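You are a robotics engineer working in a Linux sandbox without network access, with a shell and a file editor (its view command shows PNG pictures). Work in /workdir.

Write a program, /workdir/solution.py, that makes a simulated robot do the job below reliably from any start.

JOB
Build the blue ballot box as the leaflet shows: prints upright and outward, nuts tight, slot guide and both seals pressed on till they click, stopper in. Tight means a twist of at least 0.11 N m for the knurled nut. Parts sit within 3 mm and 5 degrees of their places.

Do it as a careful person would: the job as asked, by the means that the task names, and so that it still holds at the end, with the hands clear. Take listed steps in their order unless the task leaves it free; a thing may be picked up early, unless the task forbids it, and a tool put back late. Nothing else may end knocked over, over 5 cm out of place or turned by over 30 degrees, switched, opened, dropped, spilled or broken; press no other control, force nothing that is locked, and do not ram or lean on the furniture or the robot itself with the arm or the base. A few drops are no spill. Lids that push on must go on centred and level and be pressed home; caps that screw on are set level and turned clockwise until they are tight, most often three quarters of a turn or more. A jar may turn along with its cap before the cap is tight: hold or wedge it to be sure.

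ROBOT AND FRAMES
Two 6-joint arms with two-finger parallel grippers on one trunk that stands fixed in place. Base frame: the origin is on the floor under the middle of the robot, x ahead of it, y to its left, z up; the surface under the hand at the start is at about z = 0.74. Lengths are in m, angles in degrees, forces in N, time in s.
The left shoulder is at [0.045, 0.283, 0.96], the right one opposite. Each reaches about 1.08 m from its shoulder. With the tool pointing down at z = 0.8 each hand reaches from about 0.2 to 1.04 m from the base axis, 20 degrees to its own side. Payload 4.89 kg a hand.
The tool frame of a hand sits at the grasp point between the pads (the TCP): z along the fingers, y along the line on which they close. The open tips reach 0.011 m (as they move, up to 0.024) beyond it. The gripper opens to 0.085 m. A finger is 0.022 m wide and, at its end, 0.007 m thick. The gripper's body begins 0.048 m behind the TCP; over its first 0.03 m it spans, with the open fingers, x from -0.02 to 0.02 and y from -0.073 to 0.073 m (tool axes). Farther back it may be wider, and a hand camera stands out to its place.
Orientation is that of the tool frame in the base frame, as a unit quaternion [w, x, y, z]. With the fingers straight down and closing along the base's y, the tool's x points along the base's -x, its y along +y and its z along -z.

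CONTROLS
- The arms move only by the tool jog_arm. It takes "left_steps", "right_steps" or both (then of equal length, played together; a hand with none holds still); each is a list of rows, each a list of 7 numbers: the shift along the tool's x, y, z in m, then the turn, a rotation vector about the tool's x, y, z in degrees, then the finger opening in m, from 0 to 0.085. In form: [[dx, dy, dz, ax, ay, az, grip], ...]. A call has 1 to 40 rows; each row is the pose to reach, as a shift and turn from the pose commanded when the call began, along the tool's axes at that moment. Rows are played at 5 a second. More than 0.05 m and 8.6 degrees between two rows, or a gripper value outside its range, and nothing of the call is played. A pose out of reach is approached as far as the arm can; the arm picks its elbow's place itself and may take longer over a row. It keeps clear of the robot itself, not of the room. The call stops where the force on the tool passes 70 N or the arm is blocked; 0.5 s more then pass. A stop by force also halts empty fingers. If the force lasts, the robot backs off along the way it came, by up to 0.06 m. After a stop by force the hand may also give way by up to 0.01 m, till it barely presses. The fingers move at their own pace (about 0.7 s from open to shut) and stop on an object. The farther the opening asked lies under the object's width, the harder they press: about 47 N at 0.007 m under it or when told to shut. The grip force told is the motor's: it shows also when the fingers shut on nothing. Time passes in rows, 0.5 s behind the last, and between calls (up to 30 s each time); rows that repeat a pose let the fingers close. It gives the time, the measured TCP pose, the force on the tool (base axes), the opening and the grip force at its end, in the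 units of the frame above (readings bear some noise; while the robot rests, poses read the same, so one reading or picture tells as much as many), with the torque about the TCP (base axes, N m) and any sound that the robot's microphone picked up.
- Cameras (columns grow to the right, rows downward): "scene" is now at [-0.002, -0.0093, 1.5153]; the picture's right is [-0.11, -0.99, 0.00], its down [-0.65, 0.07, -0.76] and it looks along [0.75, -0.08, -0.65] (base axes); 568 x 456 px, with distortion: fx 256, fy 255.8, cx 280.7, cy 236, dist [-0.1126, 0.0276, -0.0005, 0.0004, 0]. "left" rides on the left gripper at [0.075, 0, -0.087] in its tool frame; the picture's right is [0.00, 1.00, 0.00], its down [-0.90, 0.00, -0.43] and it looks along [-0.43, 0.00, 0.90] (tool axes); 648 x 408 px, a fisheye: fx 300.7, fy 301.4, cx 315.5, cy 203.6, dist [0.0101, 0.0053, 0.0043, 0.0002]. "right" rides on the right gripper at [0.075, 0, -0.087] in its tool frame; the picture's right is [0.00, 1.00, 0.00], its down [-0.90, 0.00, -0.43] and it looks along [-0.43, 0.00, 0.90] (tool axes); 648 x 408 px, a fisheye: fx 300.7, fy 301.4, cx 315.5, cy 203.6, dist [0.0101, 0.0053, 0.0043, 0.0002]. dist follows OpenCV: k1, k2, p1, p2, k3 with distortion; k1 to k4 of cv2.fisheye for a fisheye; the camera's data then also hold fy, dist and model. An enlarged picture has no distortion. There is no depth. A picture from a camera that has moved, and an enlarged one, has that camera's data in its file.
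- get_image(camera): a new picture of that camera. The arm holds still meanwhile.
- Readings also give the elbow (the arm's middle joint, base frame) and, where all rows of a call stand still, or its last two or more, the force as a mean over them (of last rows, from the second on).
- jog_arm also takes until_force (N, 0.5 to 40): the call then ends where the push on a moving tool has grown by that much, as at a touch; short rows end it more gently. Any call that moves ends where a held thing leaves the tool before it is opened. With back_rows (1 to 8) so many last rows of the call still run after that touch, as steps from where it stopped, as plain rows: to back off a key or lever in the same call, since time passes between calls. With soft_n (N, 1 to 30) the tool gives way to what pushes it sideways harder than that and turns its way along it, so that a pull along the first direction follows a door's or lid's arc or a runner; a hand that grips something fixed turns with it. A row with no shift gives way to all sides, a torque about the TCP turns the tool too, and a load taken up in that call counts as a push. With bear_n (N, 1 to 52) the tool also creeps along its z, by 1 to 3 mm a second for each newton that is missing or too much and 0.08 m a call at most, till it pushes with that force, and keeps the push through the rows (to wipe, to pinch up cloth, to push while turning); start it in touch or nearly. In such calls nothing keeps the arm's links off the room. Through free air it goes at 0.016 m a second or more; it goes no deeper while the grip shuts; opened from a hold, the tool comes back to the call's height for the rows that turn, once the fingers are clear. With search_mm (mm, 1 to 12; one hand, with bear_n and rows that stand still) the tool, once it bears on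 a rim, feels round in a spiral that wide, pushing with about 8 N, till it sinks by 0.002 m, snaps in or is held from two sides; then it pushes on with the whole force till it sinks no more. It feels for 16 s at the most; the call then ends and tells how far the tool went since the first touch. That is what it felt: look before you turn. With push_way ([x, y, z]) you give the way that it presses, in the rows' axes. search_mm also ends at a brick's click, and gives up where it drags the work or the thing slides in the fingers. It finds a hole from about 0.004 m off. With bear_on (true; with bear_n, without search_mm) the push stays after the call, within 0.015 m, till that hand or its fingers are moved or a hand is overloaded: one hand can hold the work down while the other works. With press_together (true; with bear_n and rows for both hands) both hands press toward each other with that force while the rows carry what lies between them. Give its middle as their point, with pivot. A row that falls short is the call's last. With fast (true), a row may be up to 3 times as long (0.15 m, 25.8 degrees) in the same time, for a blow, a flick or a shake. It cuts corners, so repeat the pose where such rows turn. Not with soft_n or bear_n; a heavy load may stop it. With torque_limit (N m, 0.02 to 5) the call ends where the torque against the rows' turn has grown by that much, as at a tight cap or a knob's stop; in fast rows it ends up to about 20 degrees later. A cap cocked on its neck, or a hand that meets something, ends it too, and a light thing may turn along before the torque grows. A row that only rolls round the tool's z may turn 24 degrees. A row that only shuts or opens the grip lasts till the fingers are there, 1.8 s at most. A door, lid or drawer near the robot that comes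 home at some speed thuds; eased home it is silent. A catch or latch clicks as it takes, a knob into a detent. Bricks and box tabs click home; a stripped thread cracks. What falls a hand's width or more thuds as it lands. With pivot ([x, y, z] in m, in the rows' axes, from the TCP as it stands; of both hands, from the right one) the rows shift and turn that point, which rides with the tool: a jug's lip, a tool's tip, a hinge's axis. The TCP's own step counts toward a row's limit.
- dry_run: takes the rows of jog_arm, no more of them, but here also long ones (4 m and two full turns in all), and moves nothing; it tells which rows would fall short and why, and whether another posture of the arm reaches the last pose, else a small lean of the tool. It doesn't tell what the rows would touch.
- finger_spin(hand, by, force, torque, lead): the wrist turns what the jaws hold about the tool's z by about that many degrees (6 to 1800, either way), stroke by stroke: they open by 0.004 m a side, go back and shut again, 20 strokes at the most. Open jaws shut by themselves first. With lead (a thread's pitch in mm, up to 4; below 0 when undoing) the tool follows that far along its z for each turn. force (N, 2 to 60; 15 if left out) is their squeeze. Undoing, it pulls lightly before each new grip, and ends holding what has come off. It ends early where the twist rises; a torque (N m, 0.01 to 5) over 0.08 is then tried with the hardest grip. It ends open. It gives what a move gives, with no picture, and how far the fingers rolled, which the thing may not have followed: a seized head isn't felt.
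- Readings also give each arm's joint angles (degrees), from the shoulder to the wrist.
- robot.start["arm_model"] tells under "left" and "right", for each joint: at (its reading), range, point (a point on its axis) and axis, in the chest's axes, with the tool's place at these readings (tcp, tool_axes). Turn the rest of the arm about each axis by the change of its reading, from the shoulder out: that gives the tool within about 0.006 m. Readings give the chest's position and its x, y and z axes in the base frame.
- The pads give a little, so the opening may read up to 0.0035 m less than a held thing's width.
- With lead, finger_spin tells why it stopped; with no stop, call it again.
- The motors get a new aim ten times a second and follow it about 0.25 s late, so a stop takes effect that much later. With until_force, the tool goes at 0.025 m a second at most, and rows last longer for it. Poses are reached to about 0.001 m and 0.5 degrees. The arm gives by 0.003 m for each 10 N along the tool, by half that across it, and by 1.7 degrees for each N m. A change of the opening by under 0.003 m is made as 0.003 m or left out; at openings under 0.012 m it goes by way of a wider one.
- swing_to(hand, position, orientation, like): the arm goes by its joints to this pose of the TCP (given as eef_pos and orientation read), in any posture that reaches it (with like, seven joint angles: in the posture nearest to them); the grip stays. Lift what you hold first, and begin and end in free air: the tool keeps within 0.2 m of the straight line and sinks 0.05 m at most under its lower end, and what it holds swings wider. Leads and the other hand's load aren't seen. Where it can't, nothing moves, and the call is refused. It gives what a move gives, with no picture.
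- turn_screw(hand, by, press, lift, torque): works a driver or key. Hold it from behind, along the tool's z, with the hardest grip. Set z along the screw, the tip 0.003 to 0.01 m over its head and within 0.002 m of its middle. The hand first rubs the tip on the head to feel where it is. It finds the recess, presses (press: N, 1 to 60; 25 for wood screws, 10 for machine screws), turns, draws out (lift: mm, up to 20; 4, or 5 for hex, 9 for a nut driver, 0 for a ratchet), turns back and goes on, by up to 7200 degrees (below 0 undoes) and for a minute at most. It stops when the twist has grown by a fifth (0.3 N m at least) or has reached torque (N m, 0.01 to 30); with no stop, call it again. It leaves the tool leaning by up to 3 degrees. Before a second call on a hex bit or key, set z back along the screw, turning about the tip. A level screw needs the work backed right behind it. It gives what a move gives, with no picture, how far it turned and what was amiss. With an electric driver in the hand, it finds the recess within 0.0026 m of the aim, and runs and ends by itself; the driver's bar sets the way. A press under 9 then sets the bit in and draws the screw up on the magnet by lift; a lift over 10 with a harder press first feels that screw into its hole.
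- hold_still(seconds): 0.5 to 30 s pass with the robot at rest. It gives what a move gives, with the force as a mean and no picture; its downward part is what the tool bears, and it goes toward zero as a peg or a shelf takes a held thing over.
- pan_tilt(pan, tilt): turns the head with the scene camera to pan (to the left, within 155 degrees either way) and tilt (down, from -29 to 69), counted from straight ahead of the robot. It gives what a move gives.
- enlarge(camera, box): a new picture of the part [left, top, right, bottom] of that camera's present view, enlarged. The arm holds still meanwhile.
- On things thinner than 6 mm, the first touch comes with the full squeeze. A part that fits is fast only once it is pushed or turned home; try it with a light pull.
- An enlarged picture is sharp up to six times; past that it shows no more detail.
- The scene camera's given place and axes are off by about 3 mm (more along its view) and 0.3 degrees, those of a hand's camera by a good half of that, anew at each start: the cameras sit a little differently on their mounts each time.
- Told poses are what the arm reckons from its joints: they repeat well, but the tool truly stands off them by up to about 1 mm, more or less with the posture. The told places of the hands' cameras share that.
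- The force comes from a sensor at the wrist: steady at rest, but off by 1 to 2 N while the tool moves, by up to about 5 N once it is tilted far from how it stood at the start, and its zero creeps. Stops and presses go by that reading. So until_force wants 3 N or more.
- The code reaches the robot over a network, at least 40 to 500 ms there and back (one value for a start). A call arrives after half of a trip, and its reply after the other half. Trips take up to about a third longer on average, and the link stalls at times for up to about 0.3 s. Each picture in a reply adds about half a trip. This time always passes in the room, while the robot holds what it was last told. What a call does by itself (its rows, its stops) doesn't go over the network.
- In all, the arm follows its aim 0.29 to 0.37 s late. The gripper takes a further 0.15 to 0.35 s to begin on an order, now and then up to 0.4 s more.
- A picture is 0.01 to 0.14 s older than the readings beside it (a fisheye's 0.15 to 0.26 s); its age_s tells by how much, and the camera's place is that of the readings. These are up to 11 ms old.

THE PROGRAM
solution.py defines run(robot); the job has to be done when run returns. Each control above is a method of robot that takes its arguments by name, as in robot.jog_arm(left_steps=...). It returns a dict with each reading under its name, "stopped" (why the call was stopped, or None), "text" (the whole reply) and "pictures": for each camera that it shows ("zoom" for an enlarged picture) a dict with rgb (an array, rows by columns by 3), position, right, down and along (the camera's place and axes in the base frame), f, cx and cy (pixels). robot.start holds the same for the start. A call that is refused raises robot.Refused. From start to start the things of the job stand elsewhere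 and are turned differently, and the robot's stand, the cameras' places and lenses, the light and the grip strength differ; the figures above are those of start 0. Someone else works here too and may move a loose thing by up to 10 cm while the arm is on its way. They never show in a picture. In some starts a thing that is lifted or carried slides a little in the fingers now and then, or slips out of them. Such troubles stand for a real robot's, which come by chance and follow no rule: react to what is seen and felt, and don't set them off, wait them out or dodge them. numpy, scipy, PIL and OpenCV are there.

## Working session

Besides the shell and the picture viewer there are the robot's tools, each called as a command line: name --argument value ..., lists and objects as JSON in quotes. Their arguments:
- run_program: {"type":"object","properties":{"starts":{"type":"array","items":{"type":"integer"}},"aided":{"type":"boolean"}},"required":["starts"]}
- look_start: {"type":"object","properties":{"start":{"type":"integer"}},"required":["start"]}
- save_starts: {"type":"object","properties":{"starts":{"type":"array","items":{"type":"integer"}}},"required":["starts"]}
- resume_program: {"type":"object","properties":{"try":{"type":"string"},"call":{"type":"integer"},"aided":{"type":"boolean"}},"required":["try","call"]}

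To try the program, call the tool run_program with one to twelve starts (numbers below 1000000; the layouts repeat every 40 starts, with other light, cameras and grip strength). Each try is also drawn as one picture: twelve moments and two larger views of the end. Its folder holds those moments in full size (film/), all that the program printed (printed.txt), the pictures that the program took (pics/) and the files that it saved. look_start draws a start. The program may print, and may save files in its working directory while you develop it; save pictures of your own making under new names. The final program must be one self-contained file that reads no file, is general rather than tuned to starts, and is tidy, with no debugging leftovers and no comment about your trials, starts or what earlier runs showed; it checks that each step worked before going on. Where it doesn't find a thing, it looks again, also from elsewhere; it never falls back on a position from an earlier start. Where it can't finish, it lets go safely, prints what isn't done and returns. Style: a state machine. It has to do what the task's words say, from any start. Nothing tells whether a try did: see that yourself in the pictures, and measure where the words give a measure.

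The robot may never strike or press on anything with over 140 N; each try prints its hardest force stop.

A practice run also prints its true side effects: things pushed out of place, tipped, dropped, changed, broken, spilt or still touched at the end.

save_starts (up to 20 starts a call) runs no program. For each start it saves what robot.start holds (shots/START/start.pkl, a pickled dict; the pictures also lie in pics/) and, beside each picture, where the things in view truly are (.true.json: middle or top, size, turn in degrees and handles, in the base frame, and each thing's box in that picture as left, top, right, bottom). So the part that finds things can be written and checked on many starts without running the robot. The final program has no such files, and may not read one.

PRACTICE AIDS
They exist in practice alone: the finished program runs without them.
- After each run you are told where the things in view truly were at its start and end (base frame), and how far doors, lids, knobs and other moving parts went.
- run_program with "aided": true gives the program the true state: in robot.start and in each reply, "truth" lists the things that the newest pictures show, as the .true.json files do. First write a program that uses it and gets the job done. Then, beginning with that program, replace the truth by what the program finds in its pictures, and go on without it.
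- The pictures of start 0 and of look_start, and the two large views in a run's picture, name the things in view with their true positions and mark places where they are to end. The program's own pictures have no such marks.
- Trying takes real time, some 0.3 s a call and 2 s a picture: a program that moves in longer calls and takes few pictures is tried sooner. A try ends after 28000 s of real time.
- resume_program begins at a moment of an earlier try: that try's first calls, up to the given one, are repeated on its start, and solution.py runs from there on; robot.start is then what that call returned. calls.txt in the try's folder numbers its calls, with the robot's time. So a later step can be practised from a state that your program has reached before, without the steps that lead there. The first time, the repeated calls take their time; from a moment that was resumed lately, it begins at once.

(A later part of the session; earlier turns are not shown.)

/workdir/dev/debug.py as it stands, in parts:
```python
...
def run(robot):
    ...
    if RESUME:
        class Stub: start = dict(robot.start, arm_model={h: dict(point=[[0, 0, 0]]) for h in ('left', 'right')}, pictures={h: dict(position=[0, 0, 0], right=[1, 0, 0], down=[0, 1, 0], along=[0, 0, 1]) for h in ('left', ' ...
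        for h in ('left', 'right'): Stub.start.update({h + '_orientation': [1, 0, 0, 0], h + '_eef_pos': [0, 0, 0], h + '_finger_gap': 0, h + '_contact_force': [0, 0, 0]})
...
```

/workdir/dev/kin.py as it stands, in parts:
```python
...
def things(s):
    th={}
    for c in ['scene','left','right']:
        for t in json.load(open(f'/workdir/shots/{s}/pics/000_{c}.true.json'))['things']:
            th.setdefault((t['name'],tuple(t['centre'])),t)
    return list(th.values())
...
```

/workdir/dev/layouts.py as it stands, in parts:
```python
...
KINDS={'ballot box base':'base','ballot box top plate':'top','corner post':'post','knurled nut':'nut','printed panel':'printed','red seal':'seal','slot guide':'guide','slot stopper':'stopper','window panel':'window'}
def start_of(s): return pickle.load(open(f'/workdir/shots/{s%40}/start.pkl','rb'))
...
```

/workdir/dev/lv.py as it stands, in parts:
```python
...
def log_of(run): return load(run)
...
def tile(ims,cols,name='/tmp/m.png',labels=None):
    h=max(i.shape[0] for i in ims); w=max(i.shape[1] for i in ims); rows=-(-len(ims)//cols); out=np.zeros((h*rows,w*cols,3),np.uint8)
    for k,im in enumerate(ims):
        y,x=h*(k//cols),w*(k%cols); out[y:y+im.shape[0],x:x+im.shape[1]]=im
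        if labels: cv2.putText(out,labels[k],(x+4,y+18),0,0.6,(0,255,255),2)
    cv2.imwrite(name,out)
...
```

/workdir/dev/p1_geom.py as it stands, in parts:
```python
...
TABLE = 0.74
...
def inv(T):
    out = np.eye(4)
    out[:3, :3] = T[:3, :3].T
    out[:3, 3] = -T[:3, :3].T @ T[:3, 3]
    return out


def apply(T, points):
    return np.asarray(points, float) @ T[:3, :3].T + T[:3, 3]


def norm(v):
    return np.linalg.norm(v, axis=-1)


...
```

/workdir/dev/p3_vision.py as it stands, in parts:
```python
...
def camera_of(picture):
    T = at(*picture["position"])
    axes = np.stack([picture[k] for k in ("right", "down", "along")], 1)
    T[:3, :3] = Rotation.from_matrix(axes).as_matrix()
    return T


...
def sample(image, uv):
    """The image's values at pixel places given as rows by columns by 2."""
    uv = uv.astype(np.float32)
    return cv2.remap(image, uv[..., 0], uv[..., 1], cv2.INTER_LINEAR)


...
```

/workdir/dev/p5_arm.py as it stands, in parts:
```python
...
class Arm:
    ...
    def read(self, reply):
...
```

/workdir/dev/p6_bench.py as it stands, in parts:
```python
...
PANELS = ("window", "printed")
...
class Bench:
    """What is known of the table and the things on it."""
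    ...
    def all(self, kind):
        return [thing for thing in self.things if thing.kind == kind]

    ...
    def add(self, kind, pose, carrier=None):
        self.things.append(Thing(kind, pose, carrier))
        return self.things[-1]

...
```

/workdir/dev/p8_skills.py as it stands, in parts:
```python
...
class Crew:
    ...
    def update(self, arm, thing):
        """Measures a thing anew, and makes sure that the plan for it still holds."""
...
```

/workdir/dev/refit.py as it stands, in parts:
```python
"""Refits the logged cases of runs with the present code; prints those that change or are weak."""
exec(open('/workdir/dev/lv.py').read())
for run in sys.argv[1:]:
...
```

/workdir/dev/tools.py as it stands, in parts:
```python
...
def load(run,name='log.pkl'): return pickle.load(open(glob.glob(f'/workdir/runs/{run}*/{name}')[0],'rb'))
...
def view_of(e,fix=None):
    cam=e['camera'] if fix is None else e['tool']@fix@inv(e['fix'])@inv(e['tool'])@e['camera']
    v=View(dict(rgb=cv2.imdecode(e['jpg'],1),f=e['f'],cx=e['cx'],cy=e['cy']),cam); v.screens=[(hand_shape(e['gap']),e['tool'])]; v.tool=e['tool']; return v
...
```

run_program --starts '[1,5,6,2,3,4,9,10,11,12,13,14]' --aided true

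```text
start 1: the program ran to its end; ended at 368 s after 174 calls; force stops 0; side effects: none; picture: runs/025_start1/film.png
truly, at the start (base frame, m): ballot box base middle [0.878, -0.181, 0.816], turned 65.0 degrees; corner post middle [0.723, 0.221, 0.805], turned -81.0 degrees; corner post middle [0.732, 0.166, 0.805], turned -81.0 degrees; corner post middle [0.741, 0.111, 0.805], turned -81.0 degrees; corner post middle [0.749, 0.055, 0.805], turned -81.0 degrees; window panel middle [0.846, 0.06, 0.803], turned -91.0 degrees; window panel middle [0.882, 0.059, 0.803], turned -91.0 degrees; printed panel middle [0.918, 0.059, 0.803], turned -91.0 degrees; printed panel middle [0.954, 0.058, 0.803], turned -91.0 degrees; ballot box top plate middle [0.977, -0.486, 0.76], turned -75.0 degrees; slot stopper middle [0.71, -0.667, 0.754], turned 71.0 degrees; slot guide middle [0.782, -0.423, 0.749], turned 180.0 degrees; knurled nut middle [0.705, -0.142, 0.747], turned -156.0 degrees; red seal middle [0.717, -0.271, 0.748], turned 67.0 degrees; knurled nut middle [0.714, -0.488, 0.747], turned 47.0 degrees; red seal middle [0.886, -0.674, 0.748], turned 69.0 degrees
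truly, at the end (base frame, m): ballot box base middle [0.808, -0.213, 0.816], turned 66.0 degrees; corner post middle [0.723, 0.221, 0.805], turned -81.0 degrees; corner post middle [0.798, 0.184, 0.757], turned -68.0 degrees; corner post middle [0.741, 0.111, 0.805], turned -77.0 degrees; corner post middle [0.75, 0.055, 0.805], turned -86.0 degrees; window panel middle [0.846, 0.06, 0.803], turned -91.0 degrees; window panel middle [0.882, 0.059, 0.803], turned -91.0 degrees; printed panel middle [0.918, 0.059, 0.803], turned -91.0 degrees; printed panel middle [0.954, 0.058, 0.803], turned -91.0 degrees; ballot box top plate middle [0.977, -0.486, 0.76], turned -75.0 degrees; slot stopper middle [0.709, -0.668, 0.754], turned 70.0 degrees; slot guide middle [0.778, -0.423, 0.749], turned -180.0 degrees; knurled nut middle [0.706, -0.191, 0.747], turned -73.0 degrees; red seal middle [0.728, -0.371, 0.748], turned 89.0 degrees; knurled nut middle [0.714, -0.489, 0.747], turned 38.0 degrees; red seal middle [0.827, -0.564, 0.748], turned -20.0 degrees

start 5: the program ran to its end; ended at 369 s after 160 calls; force stops 0; side effects: bu nut2 on the floor; picture: runs/025_start5/film.png
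truly, at the start (base frame, m): ballot box base middle [0.803, -0.182, 0.816], turned -90.0 degrees; corner post middle [0.646, 0.18, 0.805], turned -78.0 degrees; corner post middle [0.657, 0.126, 0.805], turned -78.0 degrees; corner post middle [0.669, 0.071, 0.805], turned -78.0 degrees; corner post middle [0.68, 0.016, 0.805], turned -78.0 degrees; window panel middle [0.813, 0.032, 0.803], turned -65.0 degrees; window panel middle [0.846, 0.048, 0.803], turned -65.0 degrees; printed panel middle [0.879, 0.063, 0.803], turned -65.0 degrees; printed panel middle [0.911, 0.078, 0.803], turned -65.0 degrees; ballot box top plate middle [0.929, -0.561, 0.76], turned 91.0 degrees; slot stopper middle [0.682, -0.398, 0.754], turned 79.0 degrees; slot guide middle [0.762, -0.386, 0.749], turned 94.0 degrees; knurled nut middle [0.862, -0.347, 0.747], turned -42.0 degrees; red seal middle [0.63, -0.451, 0.748], turned -84.0 degrees; knurled nut middle [0.62, -0.068, 0.747], turned -103.0 degrees; red seal middle [0.634, -0.384, 0.748], turned -69.0 degrees
truly, at the end (base frame, m): ballot box base middle [0.803, -0.182, 0.816], turned -90.0 degrees; corner post middle [0.646, 0.18, 0.805], turned -78.0 degrees; corner post middle [0.681, 0.016, 0.805], turned -58.0 degrees; corner post middle [0.67, 0.071, 0.805], turned -77.0 degrees; corner post middle [0.75, 0.044, 0.755], turned -2.0 degrees; window panel middle [0.813, 0.032, 0.803], turned -65.0 degrees; window panel middle [0.846, 0.048, 0.803], turned -65.0 degrees; printed panel middle [0.879, 0.063, 0.803], turned -65.0 degrees; printed panel middle [0.911, 0.078, 0.803], turned -65.0 degrees; ballot box top plate middle [0.929, -0.561, 0.76], turned 91.0 degrees; slot stopper middle [0.612, -0.378, 0.749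], turned 69.0 degrees; slot guide middle [0.837, -0.178, 0.759], turned 88.0 degrees; knurled nut middle [0.862, -0.347, 0.747], turned -42.0 degrees; red seal middle [0.673, -0.326, 0.748], turned 94.0 degrees; knurled nut middle [0.654, -0.127, 0.747], turned -66.0 degrees; red seal middle [0.868, -0.272, 0.892], turned -70.0 degrees

start 6: the program ran to its end; ended at 461 s after 207 calls; force stops 0; side effects: bu nut1 on the floor; picture: runs/025_start6/film.png
truly, at the start (base frame, m): ballot box base middle [0.825, -0.132, 0.816], turned 90.0 degrees; corner post middle [0.725, 0.266, 0.805], turned -107.0 degrees; corner post middle [0.709, 0.212, 0.805], turned -107.0 degrees; corner post middle [0.693, 0.158, 0.805], turned -107.0 degrees; corner post middle [0.677, 0.105, 0.805], turned -107.0 degrees; window panel middle [0.838, 0.116, 0.803], turned -66.0 degrees; window panel middle [0.871, 0.131, 0.803], turned -66.0 degrees; printed panel middle [0.903, 0.146, 0.803], turned -66.0 degrees; printed panel middle [0.936, 0.161, 0.803], turned -66.0 degrees; ballot box top plate middle [0.936, -0.393, 0.76], turned -165.0 degrees; slot stopper middle [0.785, -0.598, 0.754], turned -174.0 degrees; slot guide middle [0.684, -0.21, 0.749], turned 72.0 degrees; knurled nut middle [0.635, -0.124, 0.747], turned -161.0 degrees; red seal middle [0.678, -0.594, 0.748], turned -9.0 degrees; knurled nut middle [0.627, -0.354, 0.747], turned 106.0 degrees; red seal middle [0.68, -0.298, 0.748], turned -115.0 degrees
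truly, at the end (base frame, m): ballot box base middle [0.8, -0.135, 0.816], turned 92.0 degrees; corner post middle [0.724, 0.265, 0.805], turned -107.0 degrees; corner post middle [0.708, 0.212, 0.805], turned -107.0 degrees; corner post middle [0.692, 0.158, 0.805], turned -104.0 degrees; corner post middle [0.676, 0.104, 0.805], turned -107.0 degrees; window panel middle [0.838, 0.116, 0.803], turned -66.0 degrees; window panel middle [0.871, 0.131, 0.803], turned -66.0 degrees; printed panel middle [0.903, 0.146, 0.803], turned -66.0 degrees; printed panel middle [0.936, 0.161, 0.803], turned -66.0 degrees; ballot box top plate middle [0.936, -0.393, 0.76], turned -165.0 degrees; slot stopper middle [0.832, -0.121, 0.76], turned -74.0 degrees; slot guide middle [0.858, -0.194, 0.767], turned 82.0 degrees; knurled nut middle [0.635, -0.124, 0.747], turned -161.0 degrees; red seal middle [0.784, -0.432, 0.748], turned -121.0 degrees; knurled nut middle [-0.047, -0.913, 0.009], turned 79.0 degrees; red seal middle [0.794, -0.151, 0.758], turned 20.0 degrees
MAKE_ROOM: the base has been moved
MAKE_ROOM: the base has been moved
MAKE_ROOM: the base has been moved

start 2: the program ran to its end; ended at 672 s after 274 calls; force stops 0; side effects: bu panel1 on the floor; picture: runs/025_start2/film.png
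truly, at the start (base frame, m): ballot box base middle [0.875, -0.224, 0.816], turned 118.0 degrees; corner post middle [0.767, 0.155, 0.805], turned -94.0 degrees; corner post middle [0.763, 0.099, 0.805], turned -94.0 degrees; corner post middle [0.76, 0.043, 0.805], turned -94.0 degrees; corner post middle [0.757, -0.012, 0.805], turned -94.0 degrees; window panel middle [0.839, 0.068, 0.803], turned -89.0 degrees; window panel middle [0.875, 0.069, 0.803], turned -89.0 degrees; printed panel middle [0.911, 0.069, 0.803], turned -89.0 degrees; printed panel middle [0.947, 0.07, 0.803], turned -89.0 degrees; ballot box top plate middle [1.032, -0.585, 0.76], turned -99.0 degrees; slot stopper middle [0.704, -0.468, 0.754], turned -118.0 degrees; slot guide middle [0.847, -0.481, 0.749], turned 178.0 degrees; knurled nut middle [0.874, -0.418, 0.747], turned -57.0 degrees; red seal middle [0.682, -0.659, 0.748], turned 11.0 degrees; knurled nut middle [0.737, -0.66, 0.747], turned 76.0 degrees; red seal middle [0.691, -0.566, 0.748], turned 45.0 degrees
truly, at the end (base frame, m): ballot box base middle [0.831, -0.227, 0.816], turned 117.0 degrees; corner post middle [0.848, -0.117, 0.805], turned -64.0 degrees; corner post middle [0.814, -0.336, 0.805], turned -63.0 degrees; corner post middle [0.93, -0.277, 0.805], turned -63.0 degrees; corner post middle [0.732, -0.176, 0.805], turned -63.0 degrees; window panel middle [0.79, -0.146, 0.805], turned -152.0 degrees; window panel middle [0.425, 0.311, 0.001], turned 70.0 degrees; printed panel middle [0.688, 0.072, 0.747], turned -94.0 degrees; printed panel middle [0.667, 0.063, 0.748], turned -94.0 degrees; ballot box top plate middle [1.032, -0.585, 0.76], turned -99.0 degrees; slot stopper middle [0.7, -0.474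, 0.754], turned -117.0 degrees; slot guide middle [0.837, -0.46, 0.749], turned 154.0 degrees; knurled nut middle [0.873, -0.417, 0.747], turned -43.0 degrees; red seal middle [0.847, -0.402, 0.748], turned 24.0 degrees; knurled nut middle [0.823, -0.549, 0.747], turned 122.0 degrees; red seal middle [0.767, -0.395, 0.748], turned 1.0 degrees
MAKE_ROOM: the base has been moved

start 3: the program ran to its end; ended at 711 s after 274 calls; force stops 0; side effects: bu panel3 on the floor; picture: runs/025_start3/film.png
truly, at the start (base frame, m): ballot box base middle [0.787, -0.103, 0.816], turned 21.0 degrees; corner post middle [0.701, 0.232, 0.805], turned -108.0 degrees; corner post middle [0.683, 0.179, 0.805], turned -108.0 degrees; corner post middle [0.666, 0.126, 0.805], turned -108.0 degrees; corner post middle [0.648, 0.073, 0.805], turned -108.0 degrees; window panel middle [0.827, 0.175, 0.803], turned -84.0 degrees; window panel middle [0.862, 0.179, 0.803], turned -84.0 degrees; printed panel middle [0.898, 0.183, 0.803], turned -84.0 degrees; printed panel middle [0.934, 0.187, 0.803], turned -84.0 degrees; ballot box top plate middle [0.877, -0.408, 0.76], turned -90.0 degrees; slot stopper middle [0.63, -0.451, 0.754], turned -103.0 degrees; slot guide middle [0.747, -0.305, 0.749], turned -91.0 degrees; knurled nut middle [0.656, -0.369, 0.747], turned -39.0 degrees; red seal middle [0.635, -0.284, 0.748], turned -172.0 degrees; knurled nut middle [0.61, -0.169, 0.747], turned -155.0 degrees; red seal middle [0.762, -0.394, 0.748], turned 88.0 degrees
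truly, at the end (base frame, m): ballot box base middle [0.778, -0.116, 0.816], turned 27.0 degrees; corner post middle [0.888, -0.133, 0.805], turned -154.0 degrees; corner post middle [0.669, -0.098, 0.805], turned -148.0 degrees; corner post middle [0.727, -0.215, 0.805], turned -153.0 degrees; corner post middle [0.83, -0.017, 0.805], turned -153.0 degrees; window panel middle [0.86, -0.075, 0.805], turned 117.0 degrees; window panel middle [0.698, -0.157, 0.805], turned 116.0 degrees; printed panel middle [0.714, 0.059, 0.759], turned -83.0 degrees; printed panel middle [0.287, 0.209, 0.001], turned -64.0 degrees; ballot box top plate middle [0.877, -0.408, 0.76], turned -90.0 degrees; slot stopper middle [0.68, -0.476, 0.75], turned -98.0 degrees; slot guide middle [0.745, -0.305, 0.749], turned -91.0 degrees; knurled nut middle [0.797, -0.038, 0.759], turned 107.0 degrees; red seal middle [0.741, -0.138, 0.758], turned 175.0 degrees; knurled nut middle [0.666, -0.152, 0.749], turned -60.0 degrees; red seal middle [0.716, -0.254, 0.748], turned 55.0 degrees

start 4: the program ran to its end; ended at 679 s after 279 calls; force stops 0; side effects: bu panel2 on the floor; picture: runs/025_start4/film.png
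truly, at the start (base frame, m): ballot box base middle [0.873, -0.125, 0.816], turned -82.0 degrees; corner post middle [0.692, 0.156, 0.805], turned -97.0 degrees; corner post middle [0.685, 0.1, 0.805], turned -97.0 degrees; corner post middle [0.678, 0.044, 0.805], turned -97.0 degrees; corner post middle [0.672, -0.011, 0.805], turned -97.0 degrees; window panel middle [0.789, 0.163, 0.803], turned -109.0 degrees; window panel middle [0.823, 0.151, 0.803], turned -109.0 degrees; printed panel middle [0.857, 0.14, 0.803], turned -109.0 degrees; printed panel middle [0.891, 0.128, 0.803], turned -109.0 degrees; ballot box top plate middle [0.991, -0.499, 0.76], turned 112.0 degrees; slot stopper middle [0.806, -0.429, 0.754], turned -66.0 degrees; slot guide middle [0.735, -0.285, 0.749], turned 8.0 degrees; knurled nut middle [0.682, -0.492, 0.747], turned 166.0 degrees; red seal middle [0.832, -0.278, 0.748], turned 150.0 degrees; knurled nut middle [0.628, -0.35, 0.747], turned 24.0 degrees; red seal middle [0.627, -0.606, 0.748], turned 108.0 degrees
truly, at the end (base frame, m): ballot box base middle [0.801, -0.137, 0.816], turned -82.0 degrees; corner post middle [0.853, -0.038, 0.805], turned -82.0 degrees; corner post middle [0.749, -0.235, 0.805], turned -82.0 degrees; corner post middle [0.878, -0.216, 0.805], turned -81.0 degrees; corner post middle [0.724, -0.057, 0.805], turned -82.0 degrees; window panel middle [0.789, -0.047, 0.805], turned -172.0 degrees; window panel middle [0.814, -0.226, 0.805], turned -172.0 degrees; printed panel middle [0.403, 0.119, 0.001], turned -113.0 degrees; printed panel middle [0.707, 0.104, 0.773], turned -98.0 degrees; ballot box top plate middle [0.991, -0.499, 0.76], turned 112.0 degrees; slot stopper middle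 [0.807, -0.428, 0.754], turned -65.0 degrees; slot guide middle [0.937, -0.292, 0.754], turned 9.0 degrees; knurled nut middle [0.682, -0.492, 0.747], turned 166.0 degrees; red seal middle [0.85, -0.252, 0.748], turned 115.0 degrees; knurled nut middle [0.7, -0.368, 0.747], turned 27.0 degrees; red seal middle [0.726, -0.061, 0.895], turned 118.0 degrees

start 9: the program ran to its end; ended at 720 s after 287 calls; force stops 0; side effects: bu panel1 on the floor; picture: runs/025_start9/film.png
truly, at the start (base frame, m): ballot box base middle [0.817, -0.13, 0.816], turned 74.0 degrees; corner post middle [0.657, 0.221, 0.805], turned -92.0 degrees; corner post middle [0.655, 0.165, 0.805], turned -92.0 degrees; corner post middle [0.654, 0.109, 0.805], turned -92.0 degrees; corner post middle [0.652, 0.053, 0.805], turned -92.0 degrees; window panel middle [0.774, 0.12, 0.803], turned -91.0 degrees; window panel middle [0.81, 0.119, 0.803], turned -91.0 degrees; printed panel middle [0.846, 0.119, 0.803], turned -91.0 degrees; printed panel middle [0.882, 0.118, 0.803], turned -91.0 degrees; ballot box top plate middle [0.932, -0.395, 0.76], turned -102.0 degrees; slot stopper middle [0.662, -0.656, 0.754], turned 94.0 degrees; slot guide middle [0.688, -0.289, 0.749], turned -6.0 degrees; knurled nut middle [0.653, -0.361, 0.747], turned 97.0 degrees; red seal middle [0.721, -0.632, 0.748], turned -24.0 degrees; knurled nut middle [0.837, -0.54, 0.747], turned -90.0 degrees; red seal middle [0.64, -0.43, 0.748], turned -154.0 degrees
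truly, at the end (base frame, m): ballot box base middle [0.78, -0.14, 0.816], turned 75.0 degrees; corner post middle [0.866, -0.069, 0.805], turned -105.0 degrees; corner post middle [0.695, -0.21, 0.805], turned -105.0 degrees; corner post middle [0.821, -0.244, 0.805], turned -105.0 degrees; corner post middle [0.74, -0.037, 0.805], turned -104.0 degrees; window panel middle [0.803, -0.053, 0.805], turned 166.0 degrees; window panel middle [0.42, 0.196, 0.001], turned 33.0 degrees; printed panel middle [0.699, 0.133, 0.759], turned -92.0 degrees; printed panel middle [0.776, 0.09, 0.803], turned -92.0 degrees; ballot box top plate middle [0.932, -0.395, 0.76], turned -102.0 degrees; slot stopper middle [0.626, -0.352, 0.749], turned 96.0 degrees; slot guide middle [0.877, -0.518, 0.752], turned -7.0 degrees; knurled nut middle [0.776, -0.272, 0.747], turned 155.0 degrees; red seal middle [0.82, -0.244, 0.892], turned -24.0 degrees; knurled nut middle [0.835, -0.54, 0.747], turned -89.0 degrees; red seal middle [0.81, -0.449, 0.748], turned -97.0 degrees

start 10: the program ran to its end; ended at 572 s after 244 calls; force stops 0; side effects: bu panel0 on the floor; bu guide on the floor; picture: runs/025_start10/film.png
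truly, at the start (base frame, m): ballot box base middle [0.809, -0.184, 0.816], turned -60.0 degrees; corner post middle [0.713, 0.176, 0.805], turned -93.0 degrees; corner post middle [0.709, 0.12, 0.805], turned -93.0 degrees; corner post middle [0.706, 0.064, 0.805], turned -93.0 degrees; corner post middle [0.703, 0.008, 0.805], turned -93.0 degrees; window panel middle [0.824, 0.079, 0.803], turned -99.0 degrees; window panel middle [0.86, 0.074, 0.803], turned -99.0 degrees; printed panel middle [0.895, 0.068, 0.803], turned -99.0 degrees; printed panel middle [0.931, 0.062, 0.803], turned -99.0 degrees; ballot box top plate middle [0.879, -0.529, 0.76], turned 93.0 degrees; slot stopper middle [0.704, -0.705, 0.754], turned 62.0 degrees; slot guide middle [0.642, -0.111, 0.749], turned -84.0 degrees; knurled nut middle [0.796, -0.376, 0.747], turned -158.0 degrees; red seal middle [0.68, -0.485, 0.748], turned 29.0 degrees; knurled nut middle [0.642, -0.393, 0.747], turned -173.0 degrees; red seal middle [0.698, -0.429, 0.748], turned 55.0 degrees
truly, at the end (base frame, m): 
POSTS: the post has left the fingers
POSTS: the post has left the fingers

start 11: the program ran to its end; ended at 609 s after 257 calls; force stops 0; side effects: bu panel1 on the floor; picture: runs/025_start11/film.png
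truly, at the start (base frame, m): ballot box base middle [0.829, -0.257, 0.816], turned 85.0 degrees; corner post middle [0.69, 0.119, 0.805], turned -95.0 degrees; corner post middle [0.686, 0.064, 0.805], turned -95.0 degrees; corner post middle [0.681, 0.008, 0.805], turned -95.0 degrees; corner post middle [0.677, -0.048, 0.805], turned -95.0 degrees; window panel middle [0.806, 0.034, 0.803], turned -117.0 degrees; window panel middle [0.839, 0.018, 0.803], turned -117.0 degrees; printed panel middle [0.871, 0.001, 0.803], turned -117.0 degrees; printed panel middle [0.903, -0.015, 0.803], turned -117.0 degrees; ballot box top plate middle [0.932, -0.644, 0.76], turned 98.0 degrees; slot stopper middle [0.672, -0.658, 0.754], turned -55.0 degrees; slot guide middle [0.763, -0.463, 0.749], turned 20.0 degrees; knurled nut middle [0.703, -0.396, 0.747], turned -42.0 degrees; red seal middle [0.661, -0.363, 0.748], turned 162.0 degrees; knurled nut middle [0.697, -0.205, 0.747], turned 72.0 degrees; red seal middle [0.663, -0.414, 0.748], turned -106.0 degrees
truly, at the end (base frame, m): ballot box base middle [0.83, -0.257, 0.816], turned 85.0 degrees; corner post middle [0.901, -0.173, 0.805], turned -95.0 degrees; corner post middle [0.758, -0.341, 0.805], turned -95.0 degrees; corner post middle [0.886, -0.352, 0.805], turned -95.0 degrees; corner post middle [0.771, -0.162, 0.805], turned -95.0 degrees; window panel middle [0.836, -0.168, 0.805], turned 175.0 degrees; window panel middle [0.765, 0.066, 0.001], turned -94.0 degrees; printed panel middle [0.618, 0.18, 0.746], turned -98.0 degrees; printed panel middle [0.621, 0.087, 0.749], turned -97.0 degrees; ballot box top plate middle [0.932, -0.644, 0.76], turned 98.0 degrees; slot stopper middle [0.779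, -0.508, 0.752], turned -114.0 degrees; slot guide middle [0.778, -0.426, 0.749], turned 33.0 degrees; knurled nut middle [0.69, -0.39, 0.749], turned -127.0 degrees; red seal middle [0.887, -0.352, 0.892], turned 172.0 degrees; knurled nut middle [0.697, -0.205, 0.747], turned 72.0 degrees; red seal middle [0.698, -0.468, 0.748], turned 15.0 degrees

start 12: the program ran to its end; ended at 580 s after 252 calls; force stops 0; side effects: bu panel0 on the floor; bu panel3 on the floor; bu seal1 on the floor; picture: runs/025_start12/film.png
truly, at the start (base frame, m): ballot box base middle [0.704, -0.166, 0.816], turned -96.0 degrees; corner post middle [0.67, 0.192, 0.805], turned -91.0 degrees; corner post middle [0.669, 0.136, 0.805], turned -91.0 degrees; corner post middle [0.668, 0.08, 0.805], turned -91.0 degrees; corner post middle [0.668, 0.024, 0.805], turned -91.0 degrees; window panel middle [0.791, 0.062, 0.803], turned -63.0 degrees; window panel middle [0.823, 0.078, 0.803], turned -63.0 degrees; printed panel middle [0.855, 0.094, 0.803], turned -63.0 degrees; printed panel middle [0.887, 0.11, 0.803], turned -63.0 degrees; ballot box top plate middle [0.93, -0.482, 0.76], turned -106.0 degrees; slot stopper middle [0.619, -0.527, 0.754], turned 87.0 degrees; slot guide middle [0.737, -0.397, 0.749], turned 150.0 degrees; knurled nut middle [0.688, -0.527, 0.747], turned -8.0 degrees; red seal middle [0.744, -0.731, 0.748], turned -174.0 degrees; knurled nut middle [0.804, -0.315, 0.747], turned 152.0 degrees; red seal middle [0.65, -0.365, 0.748], turned 52.0 degrees
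truly, at the end (base frame, m): ballot box base middle [0.703, -0.166, 0.816], turned -96.0 degrees; corner post middle [0.778, -0.084, 0.805], turned -96.0 degrees; corner post middle [0.629, -0.25, 0.805], turned -96.0 degrees; corner post middle [0.758, -0.263, 0.805], turned -96.0 degrees; corner post middle [0.648, -0.07, 0.805], turned -96.0 degrees; window panel middle [0.365, 0.226, 0.001], turned -178.0 degrees; window panel middle [0.66, 0.247, 0.748], turned 8.0 degrees; printed panel middle [0.736, 0.008, 0.757], turned -63.0 degrees; printed panel middle [0.247, -0.049, 0.041], turned 162.0 degrees; ballot box top plate middle [0.93, -0.482, 0.76], turned -106.0 degrees; slot stopper middle [0.674, -0.357, 0.754], turned 89.0 degrees; slot guide middle [0.73, -0.301, 0.759], turned 138.0 degrees; knurled nut middle [0.667, -0.232, 0.757], turned -69.0 degrees; red seal middle [0.767, -0.489, 0.748], turned 38.0 degrees; knurled nut middle [0.804, -0.314, 0.747], turned -179.0 degrees; red seal middle [0.284, -0.539, 0.008], turned 116.0 degrees

start 13: the program ran to its end; ended at 578 s after 242 calls; force stops 0; side effects: bu panel1 on the floor; bu panel3 on the floor; bu seal0 on the floor; picture: runs/025_start13/film.png
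truly, at the start (base frame, m): ballot box base middle [0.838, -0.249, 0.816], turned -178.0 degrees; corner post middle [0.707, 0.08, 0.805], turned -89.0 degrees; corner post middle [0.707, 0.024, 0.805], turned -89.0 degrees; corner post middle [0.708, -0.032, 0.805], turned -89.0 degrees; corner post middle [0.709, -0.088, 0.805], turned -89.0 degrees; window panel middle [0.832, -0.038, 0.803], turned -76.0 degrees; window panel middle [0.867, -0.029, 0.803], turned -76.0 degrees; printed panel middle [0.902, -0.02, 0.803], turned -76.0 degrees; printed panel middle [0.937, -0.011, 0.803], turned -76.0 degrees; ballot box top plate middle [0.926, -0.574, 0.76], turned -96.0 degrees; slot stopper middle [0.728, -0.562, 0.754], turned 107.0 degrees; slot guide middle [0.794, -0.51, 0.749], turned -85.0 degrees; knurled nut middle [0.703, -0.704, 0.747], turned 56.0 degrees; red seal middle [0.71, -0.471, 0.748], turned -85.0 degrees; knurled nut middle [0.954, -0.397, 0.747], turned -97.0 degrees; red seal middle [0.762, -0.396, 0.748], turned 2.0 degrees
truly, at the end (base frame, m): ballot box base middle [0.866, -0.257, 0.816], turned -174.0 degrees; corner post middle [0.962, -0.313, 0.805], turned -83.0 degrees; corner post middle [0.77, -0.202, 0.805], turned -86.0 degrees; corner post middle [0.783, -0.331, 0.805], turned -87.0 degrees; corner post middle [0.949, -0.184, 0.805], turned -84.0 degrees; window panel middle [0.955, -0.248, 0.805], turned -84.0 degrees; window panel middle [0.838, 0.128, 0.001], turned -90.0 degrees; printed panel middle [0.22, -0.092, 0.047], turned -151.0 degrees; printed panel middle [0.52, 0.103, 0.001], turned -97.0 degrees; ballot box top plate middle [0.926, -0.574, 0.76], turned -96.0 degrees; slot stopper middle [0.728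, -0.562, 0.754], turned 107.0 degrees; slot guide middle [0.794, -0.513, 0.749], turned -82.0 degrees; knurled nut middle [0.783, -0.331, 0.876], turned 165.0 degrees; red seal middle [-0.297, -0.301, 0.008], turned 180.0 degrees; knurled nut middle [0.954, -0.397, 0.747], turned -97.0 degrees; red seal middle [0.762, -0.397, 0.748], turned 9.0 degrees

start 14: the program ran to its end; ended at 732 s after 319 calls; force stops 0; side effects: bu panel2 on the floor; picture: runs/025_start14/film.png
truly, at the start (base frame, m): ballot box base middle [0.819, -0.163, 0.816], turned -88.0 degrees; corner post middle [0.65, 0.226, 0.805], turned -67.0 degrees; corner post middle [0.672, 0.175, 0.805], turned -67.0 degrees; corner post middle [0.694, 0.123, 0.805], turned -67.0 degrees; corner post middle [0.715, 0.071, 0.805], turned -67.0 degrees; window panel middle [0.832, 0.117, 0.803], turned -55.0 degrees; window panel middle [0.861, 0.138, 0.803], turned -55.0 degrees; printed panel middle [0.891, 0.158, 0.803], turned -55.0 degrees; printed panel middle [0.921, 0.179, 0.803], turned -55.0 degrees; ballot box top plate middle [0.885, -0.402, 0.76], turned -96.0 degrees; slot stopper middle [0.842, -0.587, 0.754], turned -117.0 degrees; slot guide middle [0.746, -0.349, 0.749], turned -95.0 degrees; knurled nut middle [0.97, -0.102, 0.747], turned -149.0 degrees; red seal middle [0.685, -0.576, 0.748], turned 89.0 degrees; knurled nut middle [0.698, -0.293, 0.747], turned 141.0 degrees; red seal middle [0.693, -0.432, 0.748], turned -105.0 degrees
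truly, at the end (base frame, m): ballot box base middle [0.808, -0.162, 0.816], turned -88.0 degrees; corner post middle [0.869, -0.069, 0.805], turned -88.0 degrees; corner post middle [0.747, -0.254, 0.805], turned -88.0 degrees; corner post middle [0.877, -0.249, 0.805], turned -88.0 degrees; corner post middle [0.739, -0.074, 0.805], turned -87.0 degrees; window panel middle [0.804, -0.071, 0.805], turned -178.0 degrees; window panel middle [0.813, -0.251, 0.805], turned -178.0 degrees; printed panel middle [0.525, 0.391, 0.001], turned 44.0 degrees; printed panel middle [0.723, 0.15, 0.76], turned -67.0 degrees; ballot box top plate middle [0.885, -0.402, 0.76], turned -96.0 degrees; slot stopper middle [0.8, -0.303, 0.755], turned -108.0 degrees; slot guide middle [0.738, -0.379, 0.749], turned -95.0 degrees; knurled nut middle [0.909, -0.061, 0.749], turned -90.0 degrees; red seal middle [0.739, -0.493, 0.764], turned 77.0 degrees; knurled nut middle [0.698, -0.294, 0.747], turned 141.0 degrees; red seal middle [0.671, -0.414, 0.748], turned 29.0 degrees
MAKE_ROOM: the nut has left the fingers
MAKE_ROOM: the nut isn't where it was
POSTS: the post has left the fingers
```

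```bash
cd /workdir; export OMP_NUM_THREADS=1; python3 - <<'E'
exec(open('/workdir/dev/lv.py').read())
import json
ims=[]
for s in (2,3,4,9,11,12,13,14,20,21,22,23):
    S=start_of(s); p=S['pictures']['scene']; J=json.load(open(f'shots/{s}/pics/000_scene.json'))
    X,Y=np.meshgrid(np.arange(1.2,0.5,-0.002),np.arange(0.8,-0.1,-0.002),indexing='ij')
    C=camera_of(p); L=apply(inv(C),np.dstack([X,Y,0*X+TABLE]).reshape(-1,3))
    K=np.array([[p['f'],0,p['cx']],[0,p.get('fy',p['f']),p['cy']],[0,0,1]])
    uv=cv2.projectPoints(L,np.zeros(3),np.zeros(3),K,np.array(p['dist'],float))[0].reshape(*X.shape,2)
    im=np.clip(sample(np.float32(p['rgb']),uv)[...,::-1]*1.4,0,255).astype(np.uint8)
    for y in (0,0.2,0.4,0.6): cv2.putText(im,str(y),(int((0.8-y)/0.002)-5,345),0,0.4,(0,255,255),1)
    for x in (0.6,0.8,1.0): cv2.putText(im,str(x),(2,int((1.2-x)/0.002)+4),0,0.4,(0,255,255),1)
    ims.append(im)
tile(ims,4)
E
```

```text
(no output)
```

View /tmp/m.png

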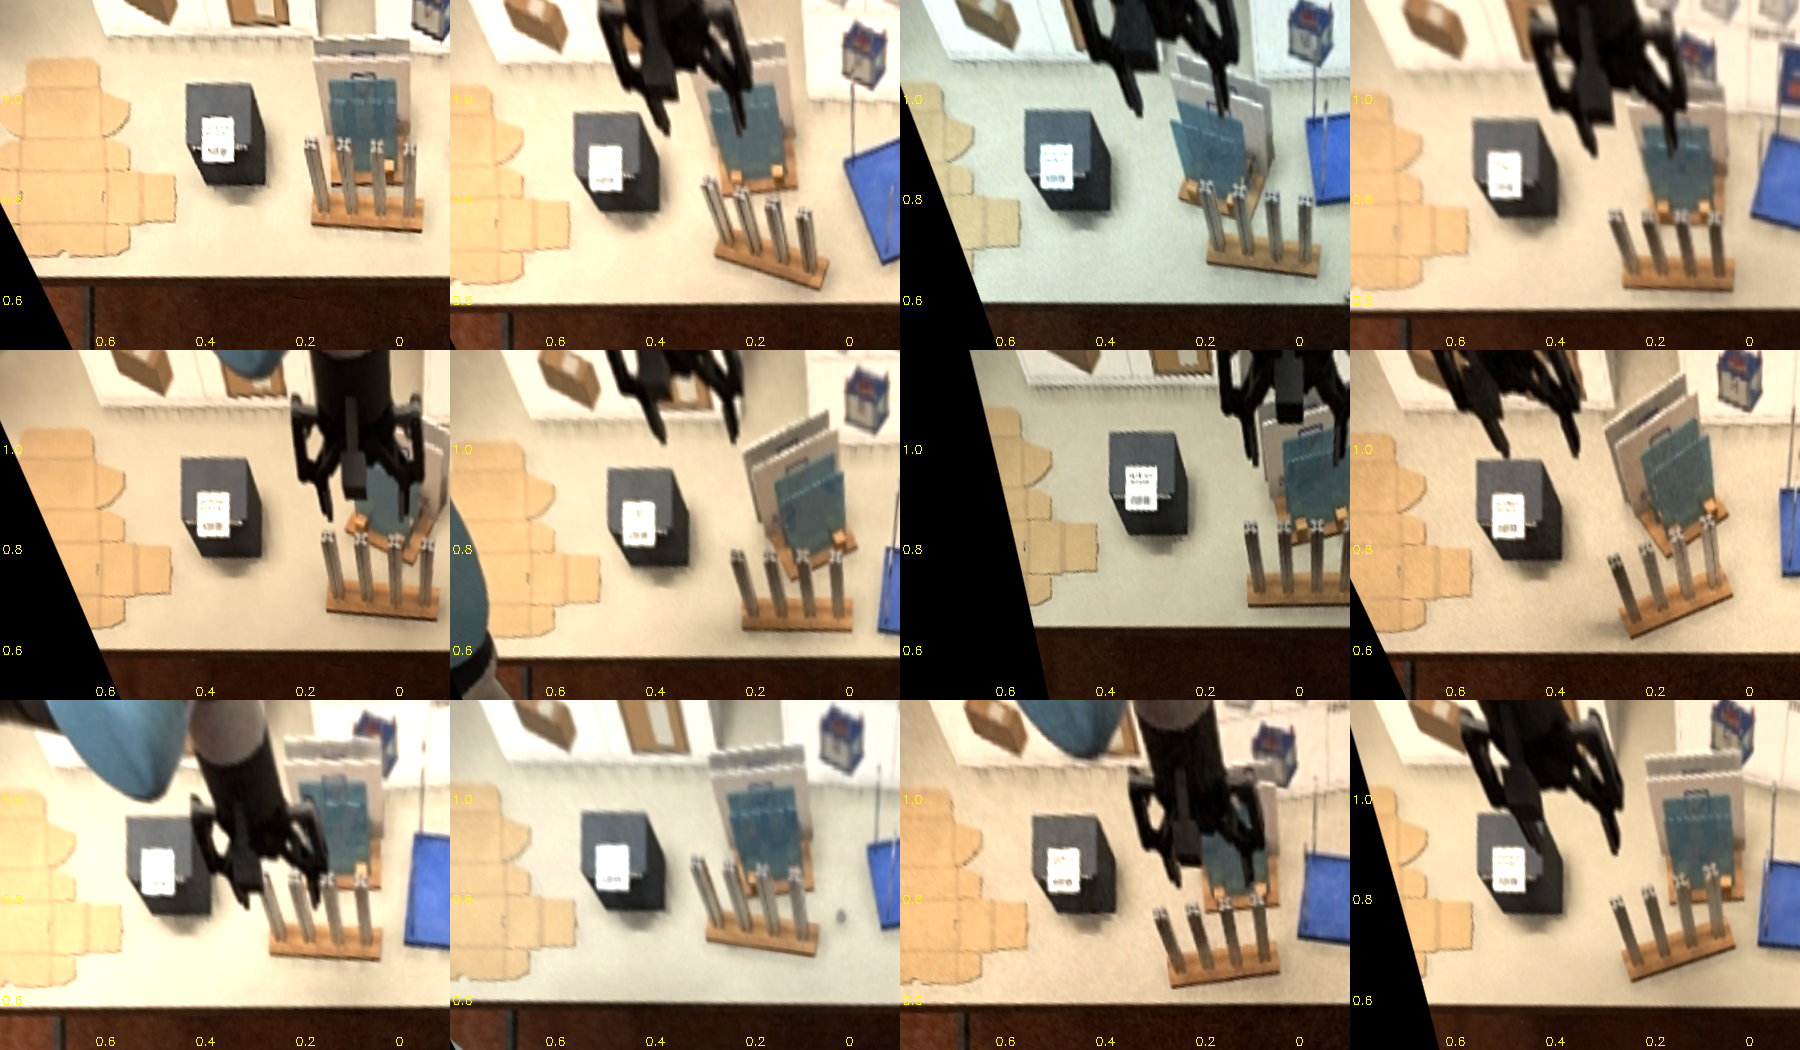

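```bash
cd /workdir; export OMP_NUM_THREADS=1; cat > dev/dr.py <<'E'
exec(open('/workdir/dev/lv.py').read())
import glob
def bench_from(blob):
    S=pickle.loads(zlib.decompress(blob)); b=Bench(); b.__dict__.update(S['bench'],things=[]); th=lambda i: None if i is None else b.things[i]
    for d in S['things']: t=b.add(d['kind'],d['pose']); t.__dict__.update(d,shape=t.shape)
    for t in b.things: t.carrier,t.haunts=th(t.carrier),[]
    return b
def drops(prefix):
    for f in sorted(glob.glob('/workdir/runs/%s*/drops.pkl'%prefix)):
        run=f.split('/')[-2]; seen=[]
        for d in pickle.load(open(f,'rb')):
            b=bench_from(d['cp']); d['run']=run; d['bench']=b
            T=[t for t in d['truth'] if KINDS.get(t['name'])==d['kind']]
            known=[apply(t.pose,t.shape.corners).mean(0) for t in b.all(d['kind'])]+seen
            T=[t for t in T if all(norm(np.array(t['centre'])-c)>0.012 for c in known) and t['centre'][2]>0.7]
            d['true']=T[0] if T else None; d['others']=list(seen)
            if T: seen.append(np.array(T[0]['centre']))
            yield d
E
python3 - <<'E'
exec(open('/workdir/dev/dr.py').read())
ims=[];lab=[]
for d in drops('025'):
    t=d['true']
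    if d['kind'] in PANELS and t and len(ims)<12:
        v=view_of(log_of(d['run'])[d['views'][0]]); ims.append(cv2.resize(np.clip(v.rgb[...,::-1]*1.3,0,255).astype(np.uint8),(440,440),interpolation=cv2.INTER_AREA)); lab.append('%s %s tilt %s'%(d['run'][9:],d['kind'],t['tilt']))
tile(ims,4,labels=lab)
import collections
print(collections.Counter((d['kind'],None if not d['true'] else int(round(d['true']['tilt']/10)*10)) for d in drops('025') if d['kind'] not in PANELS).most_common())
E
```

```text
[(('nut', None), 14), (('seal', 90), 10), (('nut', 0), 8), (('seal', 0), 8), (('post', 0), 7), (('guide', 0), 6), (('stopper', 0), 4), (('seal', None), 4), (('nut', 90), 4), (('stopper', 60), 2), (('nut', 180), 2), (('guide', 90), 2), (('post', 100), 1), (('guide', None), 1), (('guide', 20), 1), (('seal', 60), 1), (('stopper', 180), 1), (('seal', 40), 1), (('post', 90), 1), (('stopper', 90), 1), (('guide', 40), 1), (('stopper', 100), 1)]
```

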